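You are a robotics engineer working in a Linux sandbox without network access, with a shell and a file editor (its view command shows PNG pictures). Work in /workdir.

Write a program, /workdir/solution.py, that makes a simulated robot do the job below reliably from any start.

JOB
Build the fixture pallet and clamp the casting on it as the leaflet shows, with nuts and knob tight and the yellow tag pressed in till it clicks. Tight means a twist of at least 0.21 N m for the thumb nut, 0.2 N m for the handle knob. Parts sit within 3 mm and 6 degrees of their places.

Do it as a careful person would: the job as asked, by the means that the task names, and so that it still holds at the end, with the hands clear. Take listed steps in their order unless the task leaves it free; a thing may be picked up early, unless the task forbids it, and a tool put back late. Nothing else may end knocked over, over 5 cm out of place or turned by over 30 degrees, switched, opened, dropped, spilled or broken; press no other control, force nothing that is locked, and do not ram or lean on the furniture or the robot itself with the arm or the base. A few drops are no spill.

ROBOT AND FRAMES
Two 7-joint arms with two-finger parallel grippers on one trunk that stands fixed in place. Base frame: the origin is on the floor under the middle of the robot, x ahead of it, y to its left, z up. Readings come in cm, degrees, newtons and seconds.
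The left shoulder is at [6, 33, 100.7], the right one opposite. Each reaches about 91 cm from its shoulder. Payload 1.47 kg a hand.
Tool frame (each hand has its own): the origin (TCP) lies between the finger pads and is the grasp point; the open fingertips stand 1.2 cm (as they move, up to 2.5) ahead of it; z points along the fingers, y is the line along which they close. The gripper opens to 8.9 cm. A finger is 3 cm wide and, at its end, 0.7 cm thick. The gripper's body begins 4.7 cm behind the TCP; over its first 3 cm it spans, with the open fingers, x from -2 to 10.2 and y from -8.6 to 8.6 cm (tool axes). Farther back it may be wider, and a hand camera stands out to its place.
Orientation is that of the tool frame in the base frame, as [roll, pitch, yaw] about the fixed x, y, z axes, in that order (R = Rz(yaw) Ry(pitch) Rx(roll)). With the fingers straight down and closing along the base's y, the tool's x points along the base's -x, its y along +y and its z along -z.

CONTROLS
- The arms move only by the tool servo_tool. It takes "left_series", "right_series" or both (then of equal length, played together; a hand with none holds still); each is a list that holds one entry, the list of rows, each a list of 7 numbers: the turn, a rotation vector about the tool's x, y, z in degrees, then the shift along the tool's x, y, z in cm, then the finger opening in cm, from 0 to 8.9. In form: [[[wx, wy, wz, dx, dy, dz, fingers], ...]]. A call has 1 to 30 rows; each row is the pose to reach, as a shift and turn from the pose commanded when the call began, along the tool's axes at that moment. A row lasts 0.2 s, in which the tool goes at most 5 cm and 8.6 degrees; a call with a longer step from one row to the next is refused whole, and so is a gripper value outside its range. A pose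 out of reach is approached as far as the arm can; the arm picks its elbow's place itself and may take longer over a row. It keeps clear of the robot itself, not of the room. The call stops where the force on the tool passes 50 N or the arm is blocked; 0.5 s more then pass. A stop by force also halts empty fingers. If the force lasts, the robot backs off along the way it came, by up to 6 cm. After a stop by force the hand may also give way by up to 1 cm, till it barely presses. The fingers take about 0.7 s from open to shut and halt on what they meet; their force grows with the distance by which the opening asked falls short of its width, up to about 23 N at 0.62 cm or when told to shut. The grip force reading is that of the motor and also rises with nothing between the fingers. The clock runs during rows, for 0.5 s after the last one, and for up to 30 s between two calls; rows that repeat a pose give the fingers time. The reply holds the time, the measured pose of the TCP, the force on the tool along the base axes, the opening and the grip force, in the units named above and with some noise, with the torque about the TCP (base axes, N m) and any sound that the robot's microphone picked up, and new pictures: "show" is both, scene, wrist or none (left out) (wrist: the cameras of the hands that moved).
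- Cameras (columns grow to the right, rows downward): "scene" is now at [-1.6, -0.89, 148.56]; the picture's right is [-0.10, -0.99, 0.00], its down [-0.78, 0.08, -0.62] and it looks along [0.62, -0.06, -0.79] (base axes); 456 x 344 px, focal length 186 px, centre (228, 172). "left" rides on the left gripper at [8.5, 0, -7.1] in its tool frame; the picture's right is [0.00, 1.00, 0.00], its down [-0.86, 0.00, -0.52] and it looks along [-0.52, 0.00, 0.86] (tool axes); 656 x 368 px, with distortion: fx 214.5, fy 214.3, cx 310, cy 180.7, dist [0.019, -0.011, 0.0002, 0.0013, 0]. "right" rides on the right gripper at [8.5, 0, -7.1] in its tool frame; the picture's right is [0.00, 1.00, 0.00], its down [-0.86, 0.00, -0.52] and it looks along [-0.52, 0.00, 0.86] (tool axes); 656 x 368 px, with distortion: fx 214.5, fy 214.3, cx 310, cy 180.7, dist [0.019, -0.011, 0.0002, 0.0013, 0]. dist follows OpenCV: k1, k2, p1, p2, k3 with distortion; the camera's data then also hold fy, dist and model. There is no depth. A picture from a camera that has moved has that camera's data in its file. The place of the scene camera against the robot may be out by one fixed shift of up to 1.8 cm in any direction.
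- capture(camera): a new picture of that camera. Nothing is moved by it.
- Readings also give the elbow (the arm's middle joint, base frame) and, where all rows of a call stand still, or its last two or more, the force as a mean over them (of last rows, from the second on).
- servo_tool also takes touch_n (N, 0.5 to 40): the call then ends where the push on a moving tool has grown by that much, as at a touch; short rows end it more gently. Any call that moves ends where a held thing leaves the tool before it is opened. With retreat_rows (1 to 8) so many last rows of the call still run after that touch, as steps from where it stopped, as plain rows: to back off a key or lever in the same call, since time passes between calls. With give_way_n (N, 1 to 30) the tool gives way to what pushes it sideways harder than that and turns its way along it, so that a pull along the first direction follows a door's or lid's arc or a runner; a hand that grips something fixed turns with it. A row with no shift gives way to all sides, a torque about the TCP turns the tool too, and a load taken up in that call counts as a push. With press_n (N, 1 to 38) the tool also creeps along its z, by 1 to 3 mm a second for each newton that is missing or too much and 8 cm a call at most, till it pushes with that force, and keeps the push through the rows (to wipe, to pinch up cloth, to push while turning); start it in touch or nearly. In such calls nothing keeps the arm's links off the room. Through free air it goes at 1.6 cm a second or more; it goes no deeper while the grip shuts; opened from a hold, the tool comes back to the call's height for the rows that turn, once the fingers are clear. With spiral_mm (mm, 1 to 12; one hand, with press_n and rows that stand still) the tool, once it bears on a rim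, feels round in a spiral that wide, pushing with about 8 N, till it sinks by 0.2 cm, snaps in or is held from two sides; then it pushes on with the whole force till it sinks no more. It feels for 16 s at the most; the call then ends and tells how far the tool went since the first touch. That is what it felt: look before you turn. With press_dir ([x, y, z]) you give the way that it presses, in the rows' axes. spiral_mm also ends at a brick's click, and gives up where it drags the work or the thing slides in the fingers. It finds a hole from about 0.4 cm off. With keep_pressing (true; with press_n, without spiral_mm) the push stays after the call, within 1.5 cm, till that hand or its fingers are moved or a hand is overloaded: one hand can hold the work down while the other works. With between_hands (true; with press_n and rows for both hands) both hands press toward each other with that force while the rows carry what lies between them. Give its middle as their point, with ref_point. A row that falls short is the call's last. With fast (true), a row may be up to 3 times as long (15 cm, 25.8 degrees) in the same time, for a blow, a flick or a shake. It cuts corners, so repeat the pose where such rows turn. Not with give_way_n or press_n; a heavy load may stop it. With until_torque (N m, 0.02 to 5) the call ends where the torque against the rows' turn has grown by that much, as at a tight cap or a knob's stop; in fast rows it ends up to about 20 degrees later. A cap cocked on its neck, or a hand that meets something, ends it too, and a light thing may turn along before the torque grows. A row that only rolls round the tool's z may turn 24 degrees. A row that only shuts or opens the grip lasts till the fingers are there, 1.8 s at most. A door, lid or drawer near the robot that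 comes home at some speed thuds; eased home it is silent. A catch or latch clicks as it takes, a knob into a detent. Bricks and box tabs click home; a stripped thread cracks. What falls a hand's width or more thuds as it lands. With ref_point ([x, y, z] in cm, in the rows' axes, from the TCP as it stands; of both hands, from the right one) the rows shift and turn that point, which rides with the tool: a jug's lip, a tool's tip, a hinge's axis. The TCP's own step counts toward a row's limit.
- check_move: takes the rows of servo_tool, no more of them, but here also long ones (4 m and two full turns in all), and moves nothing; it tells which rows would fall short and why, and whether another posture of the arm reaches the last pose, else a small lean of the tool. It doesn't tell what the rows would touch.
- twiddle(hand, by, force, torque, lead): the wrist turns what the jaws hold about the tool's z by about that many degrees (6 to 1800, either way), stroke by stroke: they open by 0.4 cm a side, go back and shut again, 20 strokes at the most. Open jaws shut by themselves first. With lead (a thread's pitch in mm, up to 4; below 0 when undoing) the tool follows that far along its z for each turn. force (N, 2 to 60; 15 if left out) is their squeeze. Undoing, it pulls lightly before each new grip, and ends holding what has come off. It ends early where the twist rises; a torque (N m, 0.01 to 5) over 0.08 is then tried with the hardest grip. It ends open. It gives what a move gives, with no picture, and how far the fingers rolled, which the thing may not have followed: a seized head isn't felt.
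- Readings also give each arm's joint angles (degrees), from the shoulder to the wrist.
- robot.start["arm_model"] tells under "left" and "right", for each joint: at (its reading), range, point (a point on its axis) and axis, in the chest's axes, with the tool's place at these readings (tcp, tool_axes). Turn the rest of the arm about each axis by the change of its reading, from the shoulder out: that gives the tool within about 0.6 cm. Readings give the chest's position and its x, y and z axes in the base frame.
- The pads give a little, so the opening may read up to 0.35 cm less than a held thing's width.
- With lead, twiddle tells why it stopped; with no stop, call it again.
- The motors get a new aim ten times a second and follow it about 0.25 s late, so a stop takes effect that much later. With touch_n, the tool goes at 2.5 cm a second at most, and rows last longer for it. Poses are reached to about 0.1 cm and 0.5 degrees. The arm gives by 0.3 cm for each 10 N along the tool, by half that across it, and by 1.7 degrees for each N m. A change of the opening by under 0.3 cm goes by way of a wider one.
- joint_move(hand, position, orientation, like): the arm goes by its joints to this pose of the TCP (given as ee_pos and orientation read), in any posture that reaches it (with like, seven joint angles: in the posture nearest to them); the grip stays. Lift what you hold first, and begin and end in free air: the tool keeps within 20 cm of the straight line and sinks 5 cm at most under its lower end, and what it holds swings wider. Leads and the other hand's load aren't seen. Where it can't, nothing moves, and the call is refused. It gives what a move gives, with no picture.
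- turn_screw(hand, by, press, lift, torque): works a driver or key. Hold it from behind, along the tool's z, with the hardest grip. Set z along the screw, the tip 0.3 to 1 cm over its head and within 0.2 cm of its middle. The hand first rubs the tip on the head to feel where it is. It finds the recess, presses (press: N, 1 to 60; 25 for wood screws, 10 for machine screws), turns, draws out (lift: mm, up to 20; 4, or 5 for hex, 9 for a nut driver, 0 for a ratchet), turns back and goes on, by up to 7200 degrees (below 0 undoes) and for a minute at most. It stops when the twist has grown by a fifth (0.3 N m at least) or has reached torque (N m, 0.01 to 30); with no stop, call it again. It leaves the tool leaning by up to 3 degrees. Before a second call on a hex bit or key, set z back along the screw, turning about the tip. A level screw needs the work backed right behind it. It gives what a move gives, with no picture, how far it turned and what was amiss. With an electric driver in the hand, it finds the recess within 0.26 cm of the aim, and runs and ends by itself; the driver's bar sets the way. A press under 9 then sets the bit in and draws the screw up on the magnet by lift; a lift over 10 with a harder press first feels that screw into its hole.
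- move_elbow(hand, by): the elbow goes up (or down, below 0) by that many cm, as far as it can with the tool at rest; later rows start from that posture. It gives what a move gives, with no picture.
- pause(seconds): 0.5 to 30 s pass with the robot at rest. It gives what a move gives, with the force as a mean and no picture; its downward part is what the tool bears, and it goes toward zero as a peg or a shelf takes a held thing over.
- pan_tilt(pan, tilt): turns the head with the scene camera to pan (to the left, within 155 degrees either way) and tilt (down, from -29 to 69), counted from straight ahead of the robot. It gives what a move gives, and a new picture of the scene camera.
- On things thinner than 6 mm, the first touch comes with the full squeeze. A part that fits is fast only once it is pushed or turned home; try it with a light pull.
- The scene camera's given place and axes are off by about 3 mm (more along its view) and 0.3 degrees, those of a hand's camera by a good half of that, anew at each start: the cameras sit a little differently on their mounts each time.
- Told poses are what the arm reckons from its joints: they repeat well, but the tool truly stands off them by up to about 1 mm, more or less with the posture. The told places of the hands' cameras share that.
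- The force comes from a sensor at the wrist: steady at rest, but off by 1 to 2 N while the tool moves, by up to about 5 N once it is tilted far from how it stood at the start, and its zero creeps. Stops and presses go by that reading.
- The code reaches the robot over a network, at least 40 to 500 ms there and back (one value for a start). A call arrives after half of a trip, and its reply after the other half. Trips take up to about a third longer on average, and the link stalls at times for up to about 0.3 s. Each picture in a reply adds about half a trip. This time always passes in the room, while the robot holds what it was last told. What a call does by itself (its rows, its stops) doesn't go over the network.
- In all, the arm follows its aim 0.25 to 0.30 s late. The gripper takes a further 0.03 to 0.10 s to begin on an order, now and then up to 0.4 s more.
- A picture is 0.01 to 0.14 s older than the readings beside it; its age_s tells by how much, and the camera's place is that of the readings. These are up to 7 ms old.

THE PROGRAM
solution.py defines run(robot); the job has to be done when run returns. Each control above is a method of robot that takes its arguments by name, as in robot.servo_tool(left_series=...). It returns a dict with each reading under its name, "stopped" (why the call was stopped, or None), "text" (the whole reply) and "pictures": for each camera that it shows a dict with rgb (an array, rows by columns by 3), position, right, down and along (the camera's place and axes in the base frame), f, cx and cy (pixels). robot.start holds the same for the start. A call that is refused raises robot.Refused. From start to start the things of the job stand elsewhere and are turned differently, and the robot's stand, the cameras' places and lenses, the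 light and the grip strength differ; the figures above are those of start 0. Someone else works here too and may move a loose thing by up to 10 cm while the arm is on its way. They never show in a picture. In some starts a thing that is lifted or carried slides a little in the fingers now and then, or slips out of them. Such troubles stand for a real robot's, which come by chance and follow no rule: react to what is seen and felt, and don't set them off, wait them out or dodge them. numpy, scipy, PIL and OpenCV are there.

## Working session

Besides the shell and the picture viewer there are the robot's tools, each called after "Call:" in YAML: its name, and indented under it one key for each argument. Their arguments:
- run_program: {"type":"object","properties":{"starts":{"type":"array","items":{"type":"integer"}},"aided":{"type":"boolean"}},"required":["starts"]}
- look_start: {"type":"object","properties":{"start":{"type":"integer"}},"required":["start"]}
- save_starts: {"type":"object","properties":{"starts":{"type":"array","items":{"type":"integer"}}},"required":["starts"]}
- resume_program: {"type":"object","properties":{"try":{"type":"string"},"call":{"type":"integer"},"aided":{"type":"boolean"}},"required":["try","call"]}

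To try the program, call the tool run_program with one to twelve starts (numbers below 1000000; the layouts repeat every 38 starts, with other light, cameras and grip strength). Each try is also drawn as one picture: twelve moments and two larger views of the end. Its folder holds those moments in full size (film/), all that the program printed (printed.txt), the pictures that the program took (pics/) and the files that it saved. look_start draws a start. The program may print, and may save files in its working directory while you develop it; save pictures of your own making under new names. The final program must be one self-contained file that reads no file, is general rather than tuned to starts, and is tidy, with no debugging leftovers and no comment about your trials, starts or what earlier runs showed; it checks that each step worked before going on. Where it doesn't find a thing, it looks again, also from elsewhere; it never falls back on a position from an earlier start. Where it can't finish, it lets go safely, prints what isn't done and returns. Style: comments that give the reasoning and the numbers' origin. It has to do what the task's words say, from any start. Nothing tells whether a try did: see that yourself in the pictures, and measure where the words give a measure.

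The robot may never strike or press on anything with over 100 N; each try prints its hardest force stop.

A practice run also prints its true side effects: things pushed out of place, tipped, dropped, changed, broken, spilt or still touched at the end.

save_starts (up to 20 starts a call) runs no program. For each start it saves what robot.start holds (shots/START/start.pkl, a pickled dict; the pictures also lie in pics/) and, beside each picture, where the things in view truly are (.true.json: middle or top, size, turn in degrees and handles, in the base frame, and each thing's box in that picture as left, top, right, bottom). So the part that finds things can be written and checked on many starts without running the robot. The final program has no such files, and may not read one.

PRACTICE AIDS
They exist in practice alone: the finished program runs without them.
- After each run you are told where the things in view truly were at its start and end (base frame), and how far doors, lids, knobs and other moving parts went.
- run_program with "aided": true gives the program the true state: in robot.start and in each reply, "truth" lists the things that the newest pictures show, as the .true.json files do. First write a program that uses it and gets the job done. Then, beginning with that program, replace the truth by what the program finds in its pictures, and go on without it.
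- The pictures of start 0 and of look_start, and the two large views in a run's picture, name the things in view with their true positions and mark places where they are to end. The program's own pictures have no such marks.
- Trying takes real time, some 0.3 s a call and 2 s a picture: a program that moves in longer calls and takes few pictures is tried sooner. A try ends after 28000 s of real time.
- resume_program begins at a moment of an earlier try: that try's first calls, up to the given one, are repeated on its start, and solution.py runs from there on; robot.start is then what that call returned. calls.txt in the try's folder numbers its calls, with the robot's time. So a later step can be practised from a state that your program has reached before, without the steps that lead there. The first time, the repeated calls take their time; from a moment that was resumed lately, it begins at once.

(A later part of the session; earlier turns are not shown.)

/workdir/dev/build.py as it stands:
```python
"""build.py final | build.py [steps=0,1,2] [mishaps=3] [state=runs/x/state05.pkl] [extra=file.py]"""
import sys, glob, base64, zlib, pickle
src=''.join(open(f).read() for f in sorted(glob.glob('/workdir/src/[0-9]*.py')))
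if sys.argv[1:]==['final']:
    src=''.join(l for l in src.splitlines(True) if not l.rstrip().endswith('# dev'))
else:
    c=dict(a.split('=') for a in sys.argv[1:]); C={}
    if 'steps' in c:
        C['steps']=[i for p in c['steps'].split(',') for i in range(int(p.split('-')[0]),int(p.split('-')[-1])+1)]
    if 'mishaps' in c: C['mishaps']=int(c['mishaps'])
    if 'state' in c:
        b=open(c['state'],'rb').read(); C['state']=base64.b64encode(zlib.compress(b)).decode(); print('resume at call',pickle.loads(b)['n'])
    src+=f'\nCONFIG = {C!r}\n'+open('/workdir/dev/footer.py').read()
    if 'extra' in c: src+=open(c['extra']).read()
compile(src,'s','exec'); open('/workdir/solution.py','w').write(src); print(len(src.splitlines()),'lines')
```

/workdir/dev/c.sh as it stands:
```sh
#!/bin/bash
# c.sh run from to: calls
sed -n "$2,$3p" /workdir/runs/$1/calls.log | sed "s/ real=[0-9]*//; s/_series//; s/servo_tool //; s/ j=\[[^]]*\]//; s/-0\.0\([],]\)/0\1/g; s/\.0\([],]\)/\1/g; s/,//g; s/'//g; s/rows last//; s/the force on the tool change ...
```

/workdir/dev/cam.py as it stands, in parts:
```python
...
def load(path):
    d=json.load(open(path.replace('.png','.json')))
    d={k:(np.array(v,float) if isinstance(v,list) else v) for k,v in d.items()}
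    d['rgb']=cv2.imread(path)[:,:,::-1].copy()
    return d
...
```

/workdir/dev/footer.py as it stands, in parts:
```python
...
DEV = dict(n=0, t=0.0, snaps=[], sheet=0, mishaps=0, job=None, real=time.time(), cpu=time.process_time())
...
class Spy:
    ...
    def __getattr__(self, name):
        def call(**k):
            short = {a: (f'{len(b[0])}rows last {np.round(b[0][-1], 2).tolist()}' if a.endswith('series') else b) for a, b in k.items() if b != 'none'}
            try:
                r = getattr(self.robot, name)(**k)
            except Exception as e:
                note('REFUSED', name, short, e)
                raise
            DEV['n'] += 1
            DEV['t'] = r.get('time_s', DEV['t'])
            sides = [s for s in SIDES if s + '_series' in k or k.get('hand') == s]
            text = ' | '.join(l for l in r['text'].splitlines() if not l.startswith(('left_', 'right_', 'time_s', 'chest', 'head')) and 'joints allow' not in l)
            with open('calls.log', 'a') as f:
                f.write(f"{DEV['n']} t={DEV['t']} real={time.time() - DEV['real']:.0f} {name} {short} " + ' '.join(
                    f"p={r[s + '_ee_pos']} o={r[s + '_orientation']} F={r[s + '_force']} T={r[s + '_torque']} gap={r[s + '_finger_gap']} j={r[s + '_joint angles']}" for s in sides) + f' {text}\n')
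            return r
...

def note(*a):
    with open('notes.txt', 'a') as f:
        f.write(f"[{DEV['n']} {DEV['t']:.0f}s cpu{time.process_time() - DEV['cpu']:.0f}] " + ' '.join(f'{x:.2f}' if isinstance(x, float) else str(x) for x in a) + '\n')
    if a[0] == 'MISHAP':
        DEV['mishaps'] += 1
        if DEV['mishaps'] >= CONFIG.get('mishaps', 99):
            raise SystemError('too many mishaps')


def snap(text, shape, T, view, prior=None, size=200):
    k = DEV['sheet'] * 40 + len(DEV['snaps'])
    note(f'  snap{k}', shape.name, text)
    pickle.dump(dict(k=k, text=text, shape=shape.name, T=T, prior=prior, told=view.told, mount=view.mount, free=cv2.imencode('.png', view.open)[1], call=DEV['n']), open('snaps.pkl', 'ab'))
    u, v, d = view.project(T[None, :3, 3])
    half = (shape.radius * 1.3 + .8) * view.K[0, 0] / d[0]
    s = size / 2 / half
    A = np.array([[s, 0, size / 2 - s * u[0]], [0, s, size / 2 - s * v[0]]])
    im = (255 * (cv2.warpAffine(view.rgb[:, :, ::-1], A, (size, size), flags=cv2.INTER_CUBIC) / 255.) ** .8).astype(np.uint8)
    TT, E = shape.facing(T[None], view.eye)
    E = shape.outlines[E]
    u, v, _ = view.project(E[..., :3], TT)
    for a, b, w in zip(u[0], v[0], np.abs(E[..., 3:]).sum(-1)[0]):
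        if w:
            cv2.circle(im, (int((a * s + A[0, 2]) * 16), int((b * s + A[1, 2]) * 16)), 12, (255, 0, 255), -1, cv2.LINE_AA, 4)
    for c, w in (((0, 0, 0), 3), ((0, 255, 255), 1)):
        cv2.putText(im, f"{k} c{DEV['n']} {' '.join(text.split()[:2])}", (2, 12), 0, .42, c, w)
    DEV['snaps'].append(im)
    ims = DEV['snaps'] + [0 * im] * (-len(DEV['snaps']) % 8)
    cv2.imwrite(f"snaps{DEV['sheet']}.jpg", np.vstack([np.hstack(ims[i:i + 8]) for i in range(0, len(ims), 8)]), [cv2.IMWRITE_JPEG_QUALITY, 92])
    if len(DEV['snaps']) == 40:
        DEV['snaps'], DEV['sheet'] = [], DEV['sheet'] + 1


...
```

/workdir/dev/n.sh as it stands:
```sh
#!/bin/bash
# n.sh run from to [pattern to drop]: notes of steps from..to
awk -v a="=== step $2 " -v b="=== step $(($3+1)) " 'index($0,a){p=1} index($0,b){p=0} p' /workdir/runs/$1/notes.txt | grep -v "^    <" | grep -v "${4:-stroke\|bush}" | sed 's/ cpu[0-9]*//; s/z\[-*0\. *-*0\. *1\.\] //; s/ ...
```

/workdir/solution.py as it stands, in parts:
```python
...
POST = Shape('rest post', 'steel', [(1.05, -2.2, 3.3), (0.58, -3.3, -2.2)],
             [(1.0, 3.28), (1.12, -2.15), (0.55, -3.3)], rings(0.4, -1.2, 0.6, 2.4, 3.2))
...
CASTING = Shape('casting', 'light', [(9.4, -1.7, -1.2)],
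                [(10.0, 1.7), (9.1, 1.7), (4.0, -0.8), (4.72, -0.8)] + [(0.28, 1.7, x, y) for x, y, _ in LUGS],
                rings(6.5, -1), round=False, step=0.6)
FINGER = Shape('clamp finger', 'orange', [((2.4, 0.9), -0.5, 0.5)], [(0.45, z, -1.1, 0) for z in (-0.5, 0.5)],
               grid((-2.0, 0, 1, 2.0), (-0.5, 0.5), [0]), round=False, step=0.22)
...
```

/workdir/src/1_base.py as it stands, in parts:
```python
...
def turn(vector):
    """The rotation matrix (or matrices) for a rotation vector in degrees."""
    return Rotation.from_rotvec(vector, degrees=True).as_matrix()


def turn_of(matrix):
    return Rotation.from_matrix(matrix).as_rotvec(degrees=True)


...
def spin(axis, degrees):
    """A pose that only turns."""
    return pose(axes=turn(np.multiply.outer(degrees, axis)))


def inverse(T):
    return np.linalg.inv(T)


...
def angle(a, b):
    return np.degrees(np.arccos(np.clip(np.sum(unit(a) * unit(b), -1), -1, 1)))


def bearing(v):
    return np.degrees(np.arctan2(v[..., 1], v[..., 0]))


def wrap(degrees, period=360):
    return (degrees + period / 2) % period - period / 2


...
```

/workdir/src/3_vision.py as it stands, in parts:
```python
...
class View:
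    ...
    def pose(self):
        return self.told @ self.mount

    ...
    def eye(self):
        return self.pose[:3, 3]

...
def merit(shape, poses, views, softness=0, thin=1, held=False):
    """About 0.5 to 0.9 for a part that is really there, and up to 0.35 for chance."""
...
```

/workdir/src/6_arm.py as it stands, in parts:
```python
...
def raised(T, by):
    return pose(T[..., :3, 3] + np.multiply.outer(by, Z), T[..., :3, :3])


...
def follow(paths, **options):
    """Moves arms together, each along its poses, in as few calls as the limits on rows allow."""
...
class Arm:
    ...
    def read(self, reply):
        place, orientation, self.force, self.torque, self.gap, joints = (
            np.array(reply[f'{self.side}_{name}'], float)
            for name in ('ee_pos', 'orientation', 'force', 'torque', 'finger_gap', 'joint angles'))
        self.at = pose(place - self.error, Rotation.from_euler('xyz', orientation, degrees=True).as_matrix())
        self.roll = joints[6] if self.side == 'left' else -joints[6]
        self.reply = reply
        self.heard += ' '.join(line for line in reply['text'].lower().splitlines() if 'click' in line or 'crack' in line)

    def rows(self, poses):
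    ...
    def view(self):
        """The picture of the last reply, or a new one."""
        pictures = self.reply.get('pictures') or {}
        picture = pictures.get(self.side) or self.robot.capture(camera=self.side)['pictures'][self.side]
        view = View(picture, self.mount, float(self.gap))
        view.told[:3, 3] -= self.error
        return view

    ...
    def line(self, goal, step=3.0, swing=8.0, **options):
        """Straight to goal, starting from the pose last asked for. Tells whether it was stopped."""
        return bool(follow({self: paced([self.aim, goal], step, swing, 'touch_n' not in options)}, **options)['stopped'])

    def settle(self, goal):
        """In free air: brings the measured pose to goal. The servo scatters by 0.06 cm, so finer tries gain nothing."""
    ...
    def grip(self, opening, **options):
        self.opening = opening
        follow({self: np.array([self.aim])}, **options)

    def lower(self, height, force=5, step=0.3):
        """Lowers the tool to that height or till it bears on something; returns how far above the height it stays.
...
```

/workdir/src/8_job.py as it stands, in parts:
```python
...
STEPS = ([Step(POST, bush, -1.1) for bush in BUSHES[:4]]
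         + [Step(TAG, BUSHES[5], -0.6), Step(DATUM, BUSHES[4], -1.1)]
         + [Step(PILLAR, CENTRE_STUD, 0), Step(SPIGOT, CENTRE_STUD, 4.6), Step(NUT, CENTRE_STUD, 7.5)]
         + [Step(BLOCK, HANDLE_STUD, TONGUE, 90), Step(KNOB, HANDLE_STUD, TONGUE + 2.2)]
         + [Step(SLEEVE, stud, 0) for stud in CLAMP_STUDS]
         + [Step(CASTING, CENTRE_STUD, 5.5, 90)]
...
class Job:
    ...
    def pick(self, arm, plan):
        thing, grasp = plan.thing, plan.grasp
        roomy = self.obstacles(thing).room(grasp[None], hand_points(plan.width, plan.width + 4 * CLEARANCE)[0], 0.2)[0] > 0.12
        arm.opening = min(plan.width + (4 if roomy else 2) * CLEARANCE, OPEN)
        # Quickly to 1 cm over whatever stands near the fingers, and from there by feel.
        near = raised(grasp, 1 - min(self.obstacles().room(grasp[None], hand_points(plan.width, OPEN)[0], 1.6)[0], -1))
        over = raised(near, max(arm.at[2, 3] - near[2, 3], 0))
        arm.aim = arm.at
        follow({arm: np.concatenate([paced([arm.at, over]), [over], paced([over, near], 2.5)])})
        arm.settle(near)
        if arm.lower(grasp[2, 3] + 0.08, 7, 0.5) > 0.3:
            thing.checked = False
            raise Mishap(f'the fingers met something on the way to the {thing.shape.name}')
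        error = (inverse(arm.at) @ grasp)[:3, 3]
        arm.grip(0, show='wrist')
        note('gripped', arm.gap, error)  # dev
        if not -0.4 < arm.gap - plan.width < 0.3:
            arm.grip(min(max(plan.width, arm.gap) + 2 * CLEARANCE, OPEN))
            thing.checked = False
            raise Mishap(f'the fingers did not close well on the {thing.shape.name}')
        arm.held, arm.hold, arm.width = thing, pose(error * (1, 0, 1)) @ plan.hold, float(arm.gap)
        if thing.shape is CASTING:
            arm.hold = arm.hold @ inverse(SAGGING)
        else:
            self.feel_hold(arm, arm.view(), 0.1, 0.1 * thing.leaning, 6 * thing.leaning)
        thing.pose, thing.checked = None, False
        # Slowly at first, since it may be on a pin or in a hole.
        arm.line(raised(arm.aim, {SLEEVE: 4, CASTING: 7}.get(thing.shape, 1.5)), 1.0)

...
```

```bash
cd /workdir && for s in 12 23 8; do grep -n "heard" runs/013_start$s/calls.log | cut -d: -f1 | while read n; do dev/c.sh 013_start$s $((n-1)) $n 150; grep -o "heard.*" <(sed -n ${n}p runs/013_start$s/calls.log); done; echo; done; dev/n.sh 013_start8 18 18 | head -20; dev/c.sh 013_start8 665 690 140
```

```text
132 t=352.9 {right: 9 [0 0 0 -0.12 0 1.25 0] touch_n: 25} p=[42.53 12.38 79.78] o=[-179.9 -5.1 120] F=[-8.1 -7.5 22.8] T=[-0.52 0.09 -0.07] gap=2.42 
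133 t=353.9 {right: 1 [0 0 0 0 0 0 0] touch_n: 35} p=[42.53 12.38 79.78] o=[-180 -5 120] F=[-8.5 -7.6 23] T=[-0.56 -0.03 0] gap=2.42 heard: snap
heard: snap
133 t=353.9 {right: 1 [0 0 0 0 0 0 0] touch_n: 35} p=[42.53 12.38 79.78] o=[-180 -5 120] F=[-8.5 -7.6 23] T=[-0.56 -0.03 0] gap=2.42 heard: snap
134 t=356.0 {right: 1 [0 0 0 0 0 0 3.22]} p=[42.5 12.36 79.83] o=[-180 -5 120.1] F=[0.4 0.1 0.1] T=[-0.02 0.06 0.01] gap=3.25 heard: pop
heard: pop

227 t=480.9 {right: 4 [0 0 0 0 0 1.03 0] touch_n: 5} p=[47.61 7.12 79.9] o=[-179.9 0 -45.1] F=[-0.2 1.2 0.9] T=[0.15 0.05 -0.01] gap=2.39 
228 t=483.4 {right: 9 [0 0 0 0 0 1.3 0] touch_n: 15} p=[47.63 7.15 79.77] o=[179.9 0.2 -45.1] F=[0.8 0.8 0.7] T=[0.06 0.17 0.02] gap=2.39 heard: snap 
heard: snap | stopped in row 8 (right hand): the force on the tool changed by as much as was asked; the commanded pose now lies on the row's line, as far along as the tool got

[655 1474s] === step 18 nut real 2417
[655 1474s] plan <nut [ 42.97 -45.03 74.8 ] yaw 0 m0.58> right cost 2.6 True lean 30->30 w 2.75 hold [-0.65 0 2.23] goal [67.45 8.5 88.41]
[656 1478s] snap94 nut look 0.85 was 0.58 [ 0.01 -0.03 0 ]
[656 1478s] plan <nut [ 42.98 -45.06 74.8 ] yaw 0 m0.58> right cost 2.3 True lean 30->30 w 2.75 hold [-0.65 0 2.23] goal [67.45 8.5 88.41]
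[660 1485s] gripped 2.73 [ 0.07 -0.01 0.02]
[660 1485s] snap95 nut hold 0.62 [0 0 0.] 0.62 0.65 [0.03 0 0 ] 0.0 0.74 [ 0.05 0 0.13] -8.9
[662 1493s] snap96 nut hold 0.48 [0 0 0.] 0.48 0.49 [0 0 0.07] 0.0 0.56 [ 0.1 0 -0.04] -8.6
[665 1499s] peck [0 0.] left 0.75 of 1.15 [0.05 0.01] [ 0.8 -0.4 0 ]
[669 1506s] thread turned 100 push 1.0 then -0.3 pull -2.7 [-0.01 0.18 0.73 0 ]
[675 1519s] thread turned 100 push 0.4 then -0.7 pull -3.0 [0 0.15 0.75 0 ]
[681 1532s] thread turned 100 push 0.3 then -0.9 pull -3.0 [0.01 0.13 0.75 0 ]
[687 1545s] thread turned 100 push 0.9 then -0.5 pull -2.7 [0.01 0.14 0.79 0 ]
[690 1552s] MISHAP the nut does not take the thread
[694 1560s] snap97 nut hold 0.59 [0 0 0.22] 0.48 0.59 [0 0 0.22] 0.0 0.69 [ 0.16 0 -0.07] -7.9
[701 1572s] plan <nut [55.2 25.58 74.8 ] yaw -105 m0.58> left cost 1.0 True lean 0->0 w 2.75 hold [0 0 2.07] goal [67.45 8.5 88.41]
[703 1582s] snap98 nut look 0.77 was 0.58 [-0.02 -0.04 0 ]
[703 1582s] plan <nut [55.17 25.54 74.8 ] yaw -105 m0.58> left cost 0.9 True lean 0->0 w 2.75 hold [0 0 2.07] goal [67.45 8.5 88.41]
[707 1591s] gripped 2.79 [-0.01 0.06 -0.01]
[707 1591s] snap99 nut hold 0.64 [-0.06 0 0 ] 0.55 0.64 [-0.06 0 0 ] 0.0 0.66 [-0.38 0 0.31] 1.6
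[709 1597s] snap100 nut hold 0.51 [ 0 0 0.06] 0.46 0.51 [ 0 0 0.06] 0.0 0.62 [-0.36 0 0.45] 9.0
665 t=1498.7 {right: 3 [0 0 0 -0.36 0.03 0.75 0] touch_n: 5} p=[67.35 7.88 91.39] o=[-179.9 -30.3 74.9] F=[0.8 -0.4 0] T=[0.11 0.04 0.05] ga
666 t=1500.0 {right: 1 [0 0 0 -0.07 0 0.11 0]} p=[67.34 7.88 91.39] o=[-180 -30.3 74.9] F=[3.4 0.6 0.7] T=[0.11 0.08 0.06] gap=2.73 
667 t=1503.6 {right: 13 [-50.45 0.15 86.34 0.73 -0.67 0.46 0] until_torque: 0.15} p=[66.87 8.94 91.36] o=[179.8 -30.3 -25] F=[0.6 -1.1 1] T=
668 t=1504.8 {right: 1 [0 0 0 0.07 0 -0.11 0]} p=[66.87 8.93 91.36] o=[179.8 -30.3 -24.9] F=[2.2 0.6 -0.3] T=[0.18 -0.12 0.09] gap=2.73 
669 t=1506.0 {right: 1 [0 0 0 0.11 0 -0.19 0]} p=[66.87 8.93 91.36] o=[179.8 -30.3 -24.8] F=[3 1.2 -2.7] T=[0.2 -0.16 0.09] gap=2.73 
670 t=1509.8 {right: 13 [50.45 -0.15 -86.34 0.7 0.73 0.41 0]} p=[67.35 7.89 91.41] o=[-180 -30 75.1] F=[6.7 3.7 -2.9] T=[0.05 0.05 0.01] gap
671 t=1511.7 {right: 7 [0 0 0 -0.62 0 1.06 0] touch_n: 4} p=[67.32 7.89 91.41] o=[-179.9 -30 75.3] F=[1.5 -0.4 0.1] T=[0.09 0.1 0.06] gap=2.
672 t=1513.0 {right: 1 [0 0 0 -0.07 0 0.11 0]} p=[67.32 7.86 91.41] o=[-180 -30.1 75.3] F=[1.7 1.4 1.1] T=[0.1 0.09 0.05] gap=2.73 
673 t=1516.7 {right: 13 [-50.45 0.15 86.34 0.73 -0.67 0.46 0] until_torque: 0.15} p=[66.88 8.89 91.38] o=[-180 -30.2 -24.8] F=[0.8 1 0.4] T=
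674 t=1518.0 {right: 1 [0 0 0 0.07 0 -0.11 0]} p=[66.88 8.89 91.38] o=[180 -30.2 -24.7] F=[1.7 1.7 -0.7] T=[0.2 -0.04 0.17] gap=2.73 
675 t=1519.2 {right: 1 [0 0 0 0.11 0 -0.19 0]} p=[66.88 8.89 91.38] o=[180 -30.2 -24.7] F=[2.7 2.3 -3] T=[0.24 -0.06 0.17] gap=2.73 
676 t=1522.9 {right: 13 [50.45 -0.15 -86.34 0.7 0.73 0.41 0]} p=[67.32 7.87 91.44] o=[-179.8 -30.2 75] F=[4 3.6 -1.2] T=[0.16 0.06 0.05] gap
677 t=1524.7 {right: 7 [0 0 0 -0.63 0 1.08 0] touch_n: 4} p=[67.33 7.87 91.42] o=[-179.9 -30.2 75.1] F=[1.6 0.9 0.6] T=[0.12 0.09 0.07] gap=
678 t=1526.0 {right: 1 [0 0 0 -0.07 0 0.11 0]} p=[67.31 7.87 91.42] o=[179.9 -30.2 75.1] F=[3.2 0.9 1.1] T=[0.11 0.08 0.06] gap=2.73 
679 t=1529.6 {right: 13 [-50.45 0.15 86.34 0.73 -0.67 0.46 0] until_torque: 0.15} p=[66.88 8.88 91.38] o=[-179.9 -30.4 -24.8] F=[2.5 2 0.3] 
680 t=1530.8 {right: 1 [0 0 0 0.07 0 -0.11 0]} p=[66.88 8.88 91.38] o=[180 -30.4 -24.8] F=[3 2.2 -0.9] T=[0.15 -0.02 0.13] gap=2.73 
681 t=1532.0 {right: 1 [0 0 0 0.11 0 -0.19 0]} p=[66.89 8.88 91.38] o=[180 -30.4 -24.8] F=[3.5 2.4 -3] T=[0.21 -0.09 0.14] gap=2.73 
682 t=1535.6 {right: 13 [50.45 -0.15 -86.34 0.7 0.73 0.41 0]} p=[67.32 7.87 91.43] o=[-179.8 -30.3 74.8] F=[3.6 3 -0.4] T=[0.12 0 0.04] gap=
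683 t=1537.4 {right: 7 [0 0 0 -0.64 0 1.1 0] touch_n: 4} p=[67.33 7.87 91.43] o=[-179.8 -30.2 74.8] F=[1.9 0.9 0.8] T=[0.1 0.09 0.04] gap=2.
684 t=1538.7 {right: 1 [0 0 0 -0.07 0 0.11 0]} p=[67.33 7.87 91.43] o=[-179.9 -30.3 74.9] F=[1 -0.1 1.9] T=[0.08 0.13 0.07] gap=2.73 
685 t=1542.3 {right: 13 [-50.45 0.15 86.34 0.73 -0.67 0.46 0] until_torque: 0.15} p=[66.89 8.89 91.41] o=[179.9 -30.4 -24.9] F=[-0.1 -1 0.9]
686 t=1543.5 {right: 1 [0 0 0 0.07 0 -0.11 0]} p=[66.89 8.88 91.42] o=[180 -30.3 -24.8] F=[2.3 1 -0.5] T=[0.2 -0.1 0.11] gap=2.73 
687 t=1544.8 {right: 1 [0 0 0 0.11 0 -0.19 0]} p=[66.89 8.88 91.42] o=[180 -30.3 -24.7] F=[3.3 1.7 -2.7] T=[0.21 -0.12 0.09] gap=2.73 
688 t=1548.4 {right: 13 [50.45 -0.15 -86.34 0.7 0.73 0.41 0]} p=[67.32 7.87 91.52] o=[179.9 -30.3 75.2] F=[3.9 2.3 -0.9] T=[0.12 0.04 0.05] 
689 t=1550.1 {right: 6 [0 0 0 -0.59 0 1.01 0] touch_n: 4} p=[67.34 7.88 91.45] o=[179.9 -30.2 75.2] F=[1.9 0.5 0.5] T=[0.09 0.07 0.05] gap=2
690 t=1551.9 {right: 6 [0 0 0 -0.45 0.02 0.91 0] touch_n: 4} p=[67.35 7.87 91.45] o=[179.9 -30.2 75.2] F=[1.5 0.6 0.2] T=[0.09 0.09 0.05] ga
```

```bash
cd /workdir && python - <<'EOF'
import pickle,glob,json
t=pickle.load(open('runs/011_start4/truth.pkl','rb'))
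print(type(t),len(t)); 
for x in t[:3]: print(x)
d=json.load(open(sorted(glob.glob('shots/4/pics/*scene*.true.json'))[0]))
print(json.dumps(d)[:1500])
EOF
grep -n "truth" runs/011_start4/solution.py | head
```

```text
<class 'list'> 19
{'name': 'rest post', 'centre': [41.4, 9.0, 77.3], 'size': [2.3, 2.3, 6.6], 'yaw': -45.0, 'tilt': 0, 'foot_top_z': [74.0, 80.6]}
{'name': 'rest post', 'centre': [57.8, -37.4, 77.3], 'size': [2.3, 2.3, 6.6], 'yaw': 15.0, 'tilt': 0, 'foot_top_z': [74.0, 80.6]}
{'name': 'rest post', 'centre': [66.9, -1.2, 77.3], 'size': [2.3, 2.3, 6.6], 'yaw': -127.0, 'tilt': 0, 'foot_top_z': [74.0, 80.6]}
{"time_s": 0.0, "things": [{"name": "rest post", "centre": [41.4, 9.0, 77.3], "size": [2.3, 2.3, 6.6], "yaw": -45.0, "tilt": 0, "foot_top_z": [74.0, 80.6], "box": [220, 186, 225, 198]}, {"name": "rest post", "centre": [57.8, -37.4, 77.3], "size": [2.3, 2.3, 6.6], "yaw": 15.0, "tilt": 0, "foot_top_z": [74.0, 80.6], "box": [329, 167, 339, 178]}, {"name": "rest post", "centre": [66.9, -1.2, 77.3], "size": [2.3, 2.3, 6.6], "yaw": -127.0, "tilt": 0, "foot_top_z": [74.0, 80.6], "box": [249, 143, 255, 155]}, {"name": "rest post", "centre": [63.5, -29.0, 77.8], "size": [2.3, 2.3, 6.6], "yaw": -90.0, "tilt": 0, "foot_top_z": [74.5, 81.1], "box": [309, 154, 317, 165]}, {"name": "centre pillar", "centre": [50.1, -36.2, 76.3], "size": [3.6, 3.6, 4.6], "yaw": 149.0, "tilt": 0, "foot_top_z": [74.0, 78.6], "box": [326, 182, 340, 195]}, {"name": "locating spigot", "centre": [48.0, 30.0, 75.5], "size": [7.9, 7.9, 2.9], "yaw": -31.0, "tilt": 0, "foot_top_z": [74.0, 76.9], "box": [169, 170, 187, 186]}, {"name": "datum ball", "centre": [81.8, -19.8, 76.7], "size": [1.8, 1.8, 5.4], "yaw": 10.0, "tilt": 0, "foot_top_z": [74.0, 79.3]}, {"name": "handle block", "centre": [58.3, 50.8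, 75.1], "size": [9.4, 4.8, 2.2], "yaw": 7.0, "tilt": 0, "foot_top_z": [74.0, 76.2], "box": [134, 147, 150, 164]}, {"name": "casting", "centre": [67.9, 33.7, 75.7], "size": [21.8, 20.7, 3.4], "yaw": -93.0, "tilt": 0, "foot_top_z": [74.0, 77.4], "box": [159, 127, 203, 160]}, {"name": "clamp sleeve", "centre": [71.0, -22.0,
142:        for x in res.get('truth', []): T[(x['name'], tuple(x['centre']))] = x
144:    pickle.dump(list(T.values()), open('truth.pkl', 'wb'))
```

View /workdir/pics/leaf1.png

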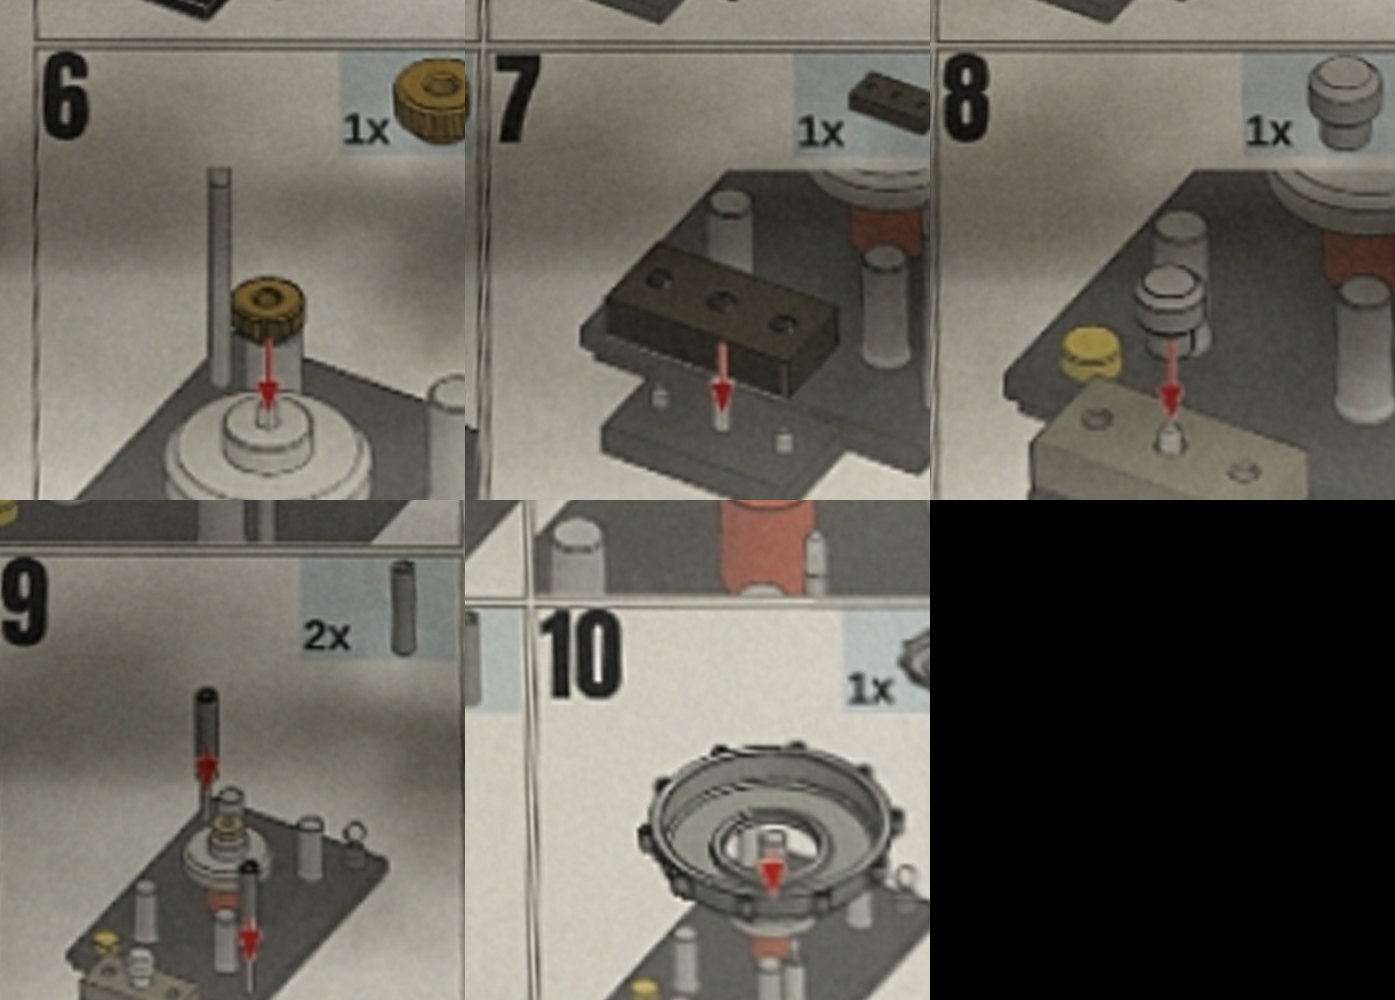

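```bash
cd /workdir && python - <<'EOF'
import re
p='dev/footer.py'; s=open(p).read()
s=s.replace("""            with open('calls.log', 'a') as f:
""","""            DEV['truth'] = r.get('truth') or DEV.get('truth')
            for s in sides:
                arm = DEV['job'].arms[s]
                if arm.held and r.get('truth'):
                    at = pose(np.array(r[s + '_ee_pos']) - arm.error, Rotation.from_euler('xyz', r[s + '_orientation'], degrees=True).as_matrix())
                    text = true_of(arm.held.shape, at @ arm.hold, at[:3, :3]) + ' ' + text
            with open('calls.log', 'a') as f:
""")
s=s.replace("""def note(*a):""","""def true_of(shape, T, axes=np.eye(3)):
    mine = [t for t in DEV.get('truth') or [] if shape.name in t['name']]
    t = min(mine, key=lambda t: np.linalg.norm(t['centre'] - T[:3, 3]), default=None)
    if t is None or np.linalg.norm(t['centre'] - T[:3, 3]) > 6:
        return ''
    return f"TRUE{(t['centre'] - T[:3, 3]) @ axes} tilt {t['tilt']}/{angle(T[:3, 2], Z):.0f}" + ('' if shape.round else f" yaw {wrap(t['yaw'] - bearing(T[:3, 0]), 36 if shape is CASTING else 180):.0f}")


def note(*a):""")
s=s.replace("note(f'  snap{k}', shape.name, text)","note(f'  snap{k}', shape.name, text, true_of(shape, T))")
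open(p,'w').write(s)

p='src/6_arm.py'; s=open(p).read()
s=s.replace("""        self.heard += ' '.join(line for line in reply['text'].lower().splitlines() if 'click' in line or 'crack' in line)
""","""        self.heard += ' '.join(line for line in reply['text'].lower().splitlines() if line.startswith('heard'))
""")
open(p,'w').write(s)
p='src/8_job.py'; s=open(p).read()
s=s.replace("""        error = (inverse(arm.at) @ grasp)[:3, 3]
        arm.grip(0, show='wrist')
        note('gripped', arm.gap, error)  # dev
""","""        arm.grip(0, show='wrist')
        error = inverse(arm.at) @ grasp
        note('gripped', arm.gap, error[:3, 3], turn_of(error[:3, :3]))  # dev
""")
s=s.replace("pose(error * (1, 0, 1)) @ plan.hold","pose(error[:3, 3] * (1, 0, 1), turn(turn_of(error[:3, :3]) * Y)) @ plan.hold")
open(p,'w').write(s)
EOF
cat > dev/x1.py <<'EOF'


def feel_hold(self, arm, view, sideways, down, pitch):
    start = arm.at @ arm.hold
    snap(f'hold {merit(arm.held.shape, start[None], [view], held=True)[0]:.2f}', arm.held.shape, start, view, start)
Job.feel_hold = feel_hold
Job.click = lambda *a: None
_insert = Job.insert
PECKS = PECKS[:19] * 1.3


def insert(self, arm, step, seat):
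    left = _insert(self, arm, step, seat)
    if left > 0.5 or step.shape is POST and sum(t.placed for t in self.world.things) > 1:
        return left
    tool = seat @ inverse(arm.hold)
    centre = pose((*arm.at[:2, 3], tool[2, 3]), tool[:3, :3])
    axis = (centre @ arm.hold @ inverse(step.seat) @ pose((*step.guide[:2], 0)))[:3, 3]
    axis = (centre @ arm.hold @ pose((step.hole, 0, 0)))[:3, 3]
    bottom = max(step.drop + 0.1, step.entry - 1.5)
    rng = np.random.default_rng(int(abs(arm.at[0, 3]) * 1000))

    def state():
        return f"({(arm.at - centre)[0, 3] * 100:.0f},{(arm.at - centre)[1, 3] * 100:.0f}){(arm.at[2, 3] - tool[2, 3] - step.entry) * 100:.0f}"

    def down(force=4):
        arm.line(pose((*arm.aim[:2, 3], tool[2, 3] + bottom), arm.aim[:3, :3]), 0.12, touch_n=force)

    for name in ('twist', 'circle', 'give', 'spiral'):
        for r in (0.12, 0.2, 0.3):
            a = rng.uniform(0, 2 * np.pi)
            shift = np.array([np.cos(a), np.sin(a), 0]) * r
            arm.line(pose((*arm.aim[:2, 3], tool[2, 3] + step.entry + 0.6), arm.aim[:3, :3]), 0.6)
            arm.settle(raised(pose(shift) @ centre, step.entry + 0.3))
            down()
            out = [state()]
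            if arm.at[2, 3] > tool[2, 3] + bottom + 0.15:
                start, m = arm.aim, axis + (arm.aim - centre)[:3, 3] * (1, 1, 0)
                t = np.linspace(0, 1, 13)[1:]
                if name == 'twist':
                    follow({arm: pose(m - np.outer(np.minimum(t * 3, 1) * 0.2 + t * 0.15, Z)) @ spin(Z, 12 * np.sin(2 * np.pi * t)) @ pose(-m) @ start})
                elif name == 'circle':
                    t = np.linspace(0, 1, 17)[1:]
                    rad = 0.22 * np.minimum(t * 3, 1) * (t < 0.99)
                    follow({arm: pose(np.c_[rad * np.cos(4 * np.pi * t), rad * np.sin(4 * np.pi * t), -0.1 - 0.2 * t]) @ start})
                elif name == 'give':
                    follow({arm: raised(start, -0.5 * t)}, give_way_n=1.5)
                else:
                    follow({arm: np.array([start] * 2)}, press_n=6, spiral_mm=3, press_dir=(-start[2, :3]).tolist())
                out += [state(), f'F{np.round(arm.force)}']
                if name in ('give', 'spiral'):
                    arm.aim = arm.at
                else:
                    arm.aim = pose((*arm.aim[:2, 3], arm.aim[2, 3]), arm.aim[:3, :3])
                    arm.line(arm.at)
                down()
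                out.append(state())
            note('trial', step.shape.name, name, r, ' '.join(out), 'IN' * bool(arm.at[2, 3] < tool[2, 3] + bottom + 0.2), true_of(step.shape, arm.at @ arm.hold, arm.at[:3, :3]))
    arm.line(pose((*arm.aim[:2, 3], tool[2, 3] + step.entry + 0.6), arm.aim[:3, :3]), 0.6)
    arm.grip(0, show='wrist')
    self.feel_hold(arm, arm.view(), 0, 0, 0)
    return _insert(self, arm, step, centre @ arm.hold)
Job.insert = insert
for s in STEPS:
    s.guide, s.hole = np.zeros(3), -1.1 * (s.shape is FINGER)
EOF
python dev/build.py steps=0,4,6,7,9,11,14,16 mishaps=6 extra=dev/x1.py
```

```text
2020 lines
```

Call:
run_program:
  starts: [12,4,8,23]
  aided: true

```text
start 12: the program ran to its end; ended at 1526 s after 653 calls; force stops 0; side effects: none; picture: runs/014_start12/film.png
truly, at the start (base frame, cm): rest post middle [35.5, 13.6, 77.3], turned -124.0 degrees; rest post middle [46.7, -42.4, 77.3], turned -47.0 degrees; rest post middle [60.9, -45.3, 77.3], turned -16.0 degrees; rest post middle [74.9, -40.6, 77.3], turned 92.0 degrees; centre pillar middle [56.7, -40.1, 76.3], turned -17.0 degrees; locating spigot middle [45.4, 22.9, 75.5], turned -155.0 degrees; datum ball middle [73.2, -29.7, 76.7], turned 24.0 degrees; handle block middle [41.5, 35.2, 75.1], turned 154.0 degrees; casting middle [66.6, 45.5, 75.7], turned 111.0 degrees; clamp sleeve middle [66.0, -27.0, 80.1], turned -90.0 degrees; clamp finger middle [52.5, -11.8, 76.1], turned -113.0 degrees; clamp washer middle [42.5, -27.0, 76.6], turned -90.0 degrees; clamp sleeve middle [66.0, -34.0, 80.1], turned -90.0 degrees; clamp finger middle [37.3, -7.8, 74.5], turned 118.0 degrees; clamp washer middle [42.5, -34.0, 76.6], turned -90.0 degrees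; thumb nut middle [62.3, -8.4, 75.4], turned -20.0 degrees
truly, at the end (base frame, cm): rest post middle [65.4, 10.0, 79.4], turned 66.0 degrees; rest post middle [46.7, -42.4, 77.3], turned -47.0 degrees; rest post middle [60.9, -45.3, 77.3], turned -16.0 degrees; rest post middle [74.9, -40.6, 77.3], turned 92.0 degrees; centre pillar middle [58.0, 6.0, 79.5], turned 175.0 degrees; locating spigot middle [58.0, 6.0, 83.3], turned 51.0 degrees; datum ball middle [73.2, -29.7, 76.7], turned 24.0 degrees; handle block middle [42.8, 6.1, 77.9], turned -90.0 degrees; casting middle [66.6, 45.5, 75.7], turned 111.0 degrees; clamp sleeve middle [67.6, 13.6, 81.7], turned 15.0 degrees; clamp finger middle [52.5, -11.8, 76.1], turned -113.0 degrees; clamp washer middle [67.5, 13.6, 87.5], turned -90.0 degrees; clamp sleeve middle [66.0, -34.0, 80.1], turned -90.0 degrees; clamp finger middle [66.8, 12.7, 86.6], turned -131.0 degrees; clamp washer middle [42.5, -34.0, 76.6], turned -90.0 degrees; thumb nut middle [62.3, -8.4, 75.4], turned -20.0 degrees
handle block: the fingers did not close well on the handle block
sim 1526 real 2853 cpu 34 calls 653

start 4: the program ran to its end; ended at 1265 s after 588 calls; force stops 0; side effects: none; picture: runs/014_start4/film.png
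truly, at the start (base frame, cm): rest post middle [41.4, 9.0, 77.3], turned -45.0 degrees; rest post middle [57.8, -37.4, 77.3], turned 15.0 degrees; rest post middle [66.9, -1.2, 77.3], turned -127.0 degrees; rest post middle [63.5, -29.0, 77.8], turned -90.0 degrees; centre pillar middle [50.1, -36.2, 76.3], turned 149.0 degrees; locating spigot middle [48.0, 30.0, 75.5], turned -31.0 degrees; datum ball middle [81.8, -19.8, 76.7], turned 10.0 degrees; handle block middle [58.3, 50.8, 75.1], turned 7.0 degrees; casting middle [67.9, 33.7, 75.7], turned -93.0 degrees; clamp sleeve middle [71.0, -22.0, 80.1], turned -90.0 degrees; clamp finger middle [50.9, -5.1, 76.1], turned 38.0 degrees; clamp washer middle [47.5, -22.0, 76.6], turned -90.0 degrees; clamp sleeve middle [71.0, -29.0, 80.1], turned -90.0 degrees; clamp finger middle [55.8, -28.1, 76.1], turned -1.0 degrees; clamp washer middle [47.5, -29.0, 76.6], turned -90.0 degrees; thumb nut middle [75.6, -22.9, 75.3], turned 71.0 degrees
truly, at the end (base frame, cm): rest post middle [41.4, 9.0, 77.3], turned -45.0 degrees; rest post middle [57.8, -37.4, 77.3], turned 15.0 degrees; rest post middle [70.4, 15.0, 79.4], turned -95.0 degrees; rest post middle [63.5, -29.0, 77.8], turned -90.0 degrees; centre pillar middle [63.0, 11.0, 79.5], turned -150.0 degrees; locating spigot middle [63.0, 11.0, 83.3], turned 178.0 degrees; datum ball middle [81.8, -19.8, 76.7], turned 10.0 degrees; handle block middle [47.8, 11.0, 77.9], turned 90.0 degrees; casting middle [67.9, 33.7, 75.7], turned -93.0 degrees; clamp sleeve middle [79.9, 12.8, 74.9], turned 174.0 degrees; clamp finger middle [71.6, 18.0, 82.9], turned -145.0 degrees; clamp washer middle [72.6, 18.7, 83.5], turned -135.0 degrees; clamp sleeve middle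 [71.0, -29.0, 80.1], turned -90.0 degrees; clamp finger middle [55.8, -28.1, 76.1], turned -1.0 degrees; clamp washer middle [47.5, -29.0, 76.6], turned -90.0 degrees; thumb nut middle [63.8, -24.0, 76.4], turned -154.0 degrees
sim 1265 real 2452 cpu 39 calls 588

start 8: the program ran to its end; ended at 1085 s after 432 calls; force stops 0; side effects: fp sleeve1 is still touched; picture: runs/014_start8/film.png
truly, at the start (base frame, cm): rest post middle [36.9, -4.5, 77.3], turned 102.0 degrees; rest post middle [76.5, -5.3, 77.3], turned -58.0 degrees; rest post middle [58.3, -46.6, 75.1], turned 177.0 degrees; rest post middle [71.7, -12.9, 77.3], turned 49.0 degrees; centre pillar middle [52.9, -10.8, 75.8], turned 4.0 degrees; locating spigot middle [47.1, 19.1, 75.5], turned 6.0 degrees; datum ball middle [74.7, -40.7, 76.7], turned -67.0 degrees; handle block middle [47.3, 35.3, 75.1], turned -119.0 degrees; casting middle [64.9, 31.0, 75.7], turned -86.0 degrees; clamp sleeve middle [66.0, -32.0, 80.1], turned -90.0 degrees; clamp finger middle [46.0, -12.4, 74.5], turned -177.0 degrees; clamp washer middle [42.5, -32.0, 76.6], turned -90.0 degrees; clamp sleeve middle [66.0, -39.0, 80.1], turned -90.0 degrees; clamp finger middle [50.2, -44.9, 74.5], turned 50.0 degrees; clamp washer middle [42.5, -39.0, 76.6], turned -90.0 degrees; thumb nut middle [71.7, -28.8, 74.8], turned 21.0 degrees
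truly, at the end (base frame, cm): rest post middle [65.4, 5.0, 79.4], turned -4.0 degrees; rest post middle [76.5, -5.3, 77.3], turned -58.0 degrees; rest post middle [58.3, -46.6, 75.1], turned 177.0 degrees; rest post middle [71.7, -12.9, 77.3], turned 49.0 degrees; centre pillar middle [58.0, 1.0, 79.5], turned 1.0 degrees; locating spigot middle [58.0, 1.0, 83.3], turned -135.0 degrees; datum ball middle [74.7, -40.7, 76.7], turned -67.0 degrees; handle block middle [42.8, 1.0, 77.9], turned -90.0 degrees; casting middle [64.9, 31.0, 75.7], turned -86.0 degrees; clamp sleeve middle [66.0, -32.0, 80.1], turned -90.0 degrees; clamp finger middle [46.0, -12.4, 74.5], turned -177.0 degrees; clamp washer middle [42.5, -32.0, 76.6], turned -90.0 degrees; clamp sleeve middle [35.3, -45.9, 104.1], turned -132.0 degrees; clamp finger middle [50.2, -44.9, 74.5], turned 50.0 degrees; clamp washer middle [42.5, -39.0, 76.6], turned -90.0 degrees; thumb nut middle [49.6, -35.8, 76.4], turned 44.0 degrees
clamp sleeve: the right arm does not get there
clamp sleeve: the right arm does not get there
clamp sleeve: the right arm does not get there
clamp sleeve: the right arm does not get there
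clamp sleeve: the right arm does not get there
Stopped: giving up. Not done: clamp sleeve, clamp finger, clamp washer
sim 1085 real 1782 cpu 27 calls 432

start 23: the program ran to its end; ended at 1658 s after 743 calls; force stops 0; side effects: none; picture: runs/014_start23/film.png
truly, at the start (base frame, cm): rest post middle [70.3, -15.9, 77.3], turned 3.0 degrees; rest post middle [43.4, -44.2, 77.3], turned 103.0 degrees; rest post middle [76.6, -23.6, 75.1], turned -72.0 degrees; rest post middle [67.8, -26.2, 75.1], turned 84.0 degrees; centre pillar middle [63.8, -39.6, 76.3], turned -167.0 degrees; locating spigot middle [38.4, 28.1, 75.5], turned -91.0 degrees; datum ball middle [68.8, -2.6, 76.7], turned 120.0 degrees; handle block middle [36.2, 42.3, 75.1], turned 94.0 degrees; casting middle [59.2, 44.4, 75.7], turned -17.0 degrees; clamp sleeve middle [61.0, -27.0, 80.1], turned -90.0 degrees; clamp finger middle [36.5, -8.4, 75.4], turned -95.0 degrees; clamp washer middle [37.5, -27.0, 76.6], turned -90.0 degrees; clamp sleeve middle [61.0, -34.0, 80.1], turned -90.0 degrees; clamp finger middle [67.2, -18.2, 74.5], turned -103.0 degrees; clamp washer middle [37.5, -34.0, 76.6], turned -90.0 degrees; thumb nut middle [40.4, -20.7, 76.4], turned 27.0 degrees
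truly, at the end (base frame, cm): rest post middle [44.3, -15.6, 78.9], turned -57.0 degrees; rest post middle [60.4, 10.0, 79.4], turned 21.0 degrees; rest post middle [76.6, -23.6, 75.1], turned -72.0 degrees; rest post middle [67.8, -26.2, 75.1], turned 84.0 degrees; centre pillar middle [53.0, 6.0, 79.5], turned 176.0 degrees; locating spigot middle [53.0, 6.0, 83.3], turned 119.0 degrees; datum ball middle [68.8, -2.6, 76.7], turned 120.0 degrees; handle block middle [37.8, 6.0, 77.9], turned -90.0 degrees; casting middle [59.2, 44.4, 75.7], turned -17.0 degrees; clamp sleeve middle [61.0, -27.0, 80.1], turned -90.0 degrees; clamp finger middle [61.5, 12.6, 78.1], turned 140.0 degrees; clamp washer middle [62.5, 13.7, 87.5], turned -159.0 degrees; clamp sleeve middle [62.5, 13.7, 81.7], turned -69.0 degrees; clamp finger middle [61.6, 12.9, 86.6], turned -143.0 degrees; clamp washer middle [37.5, -34.0, 76.6], turned -90.0 degrees; thumb nut middle [40.4, -20.7, 76.4], turned 27.0 degrees
clamp finger: the clamp finger does not go in
sim 1658 real 3056 cpu 39 calls 743
```

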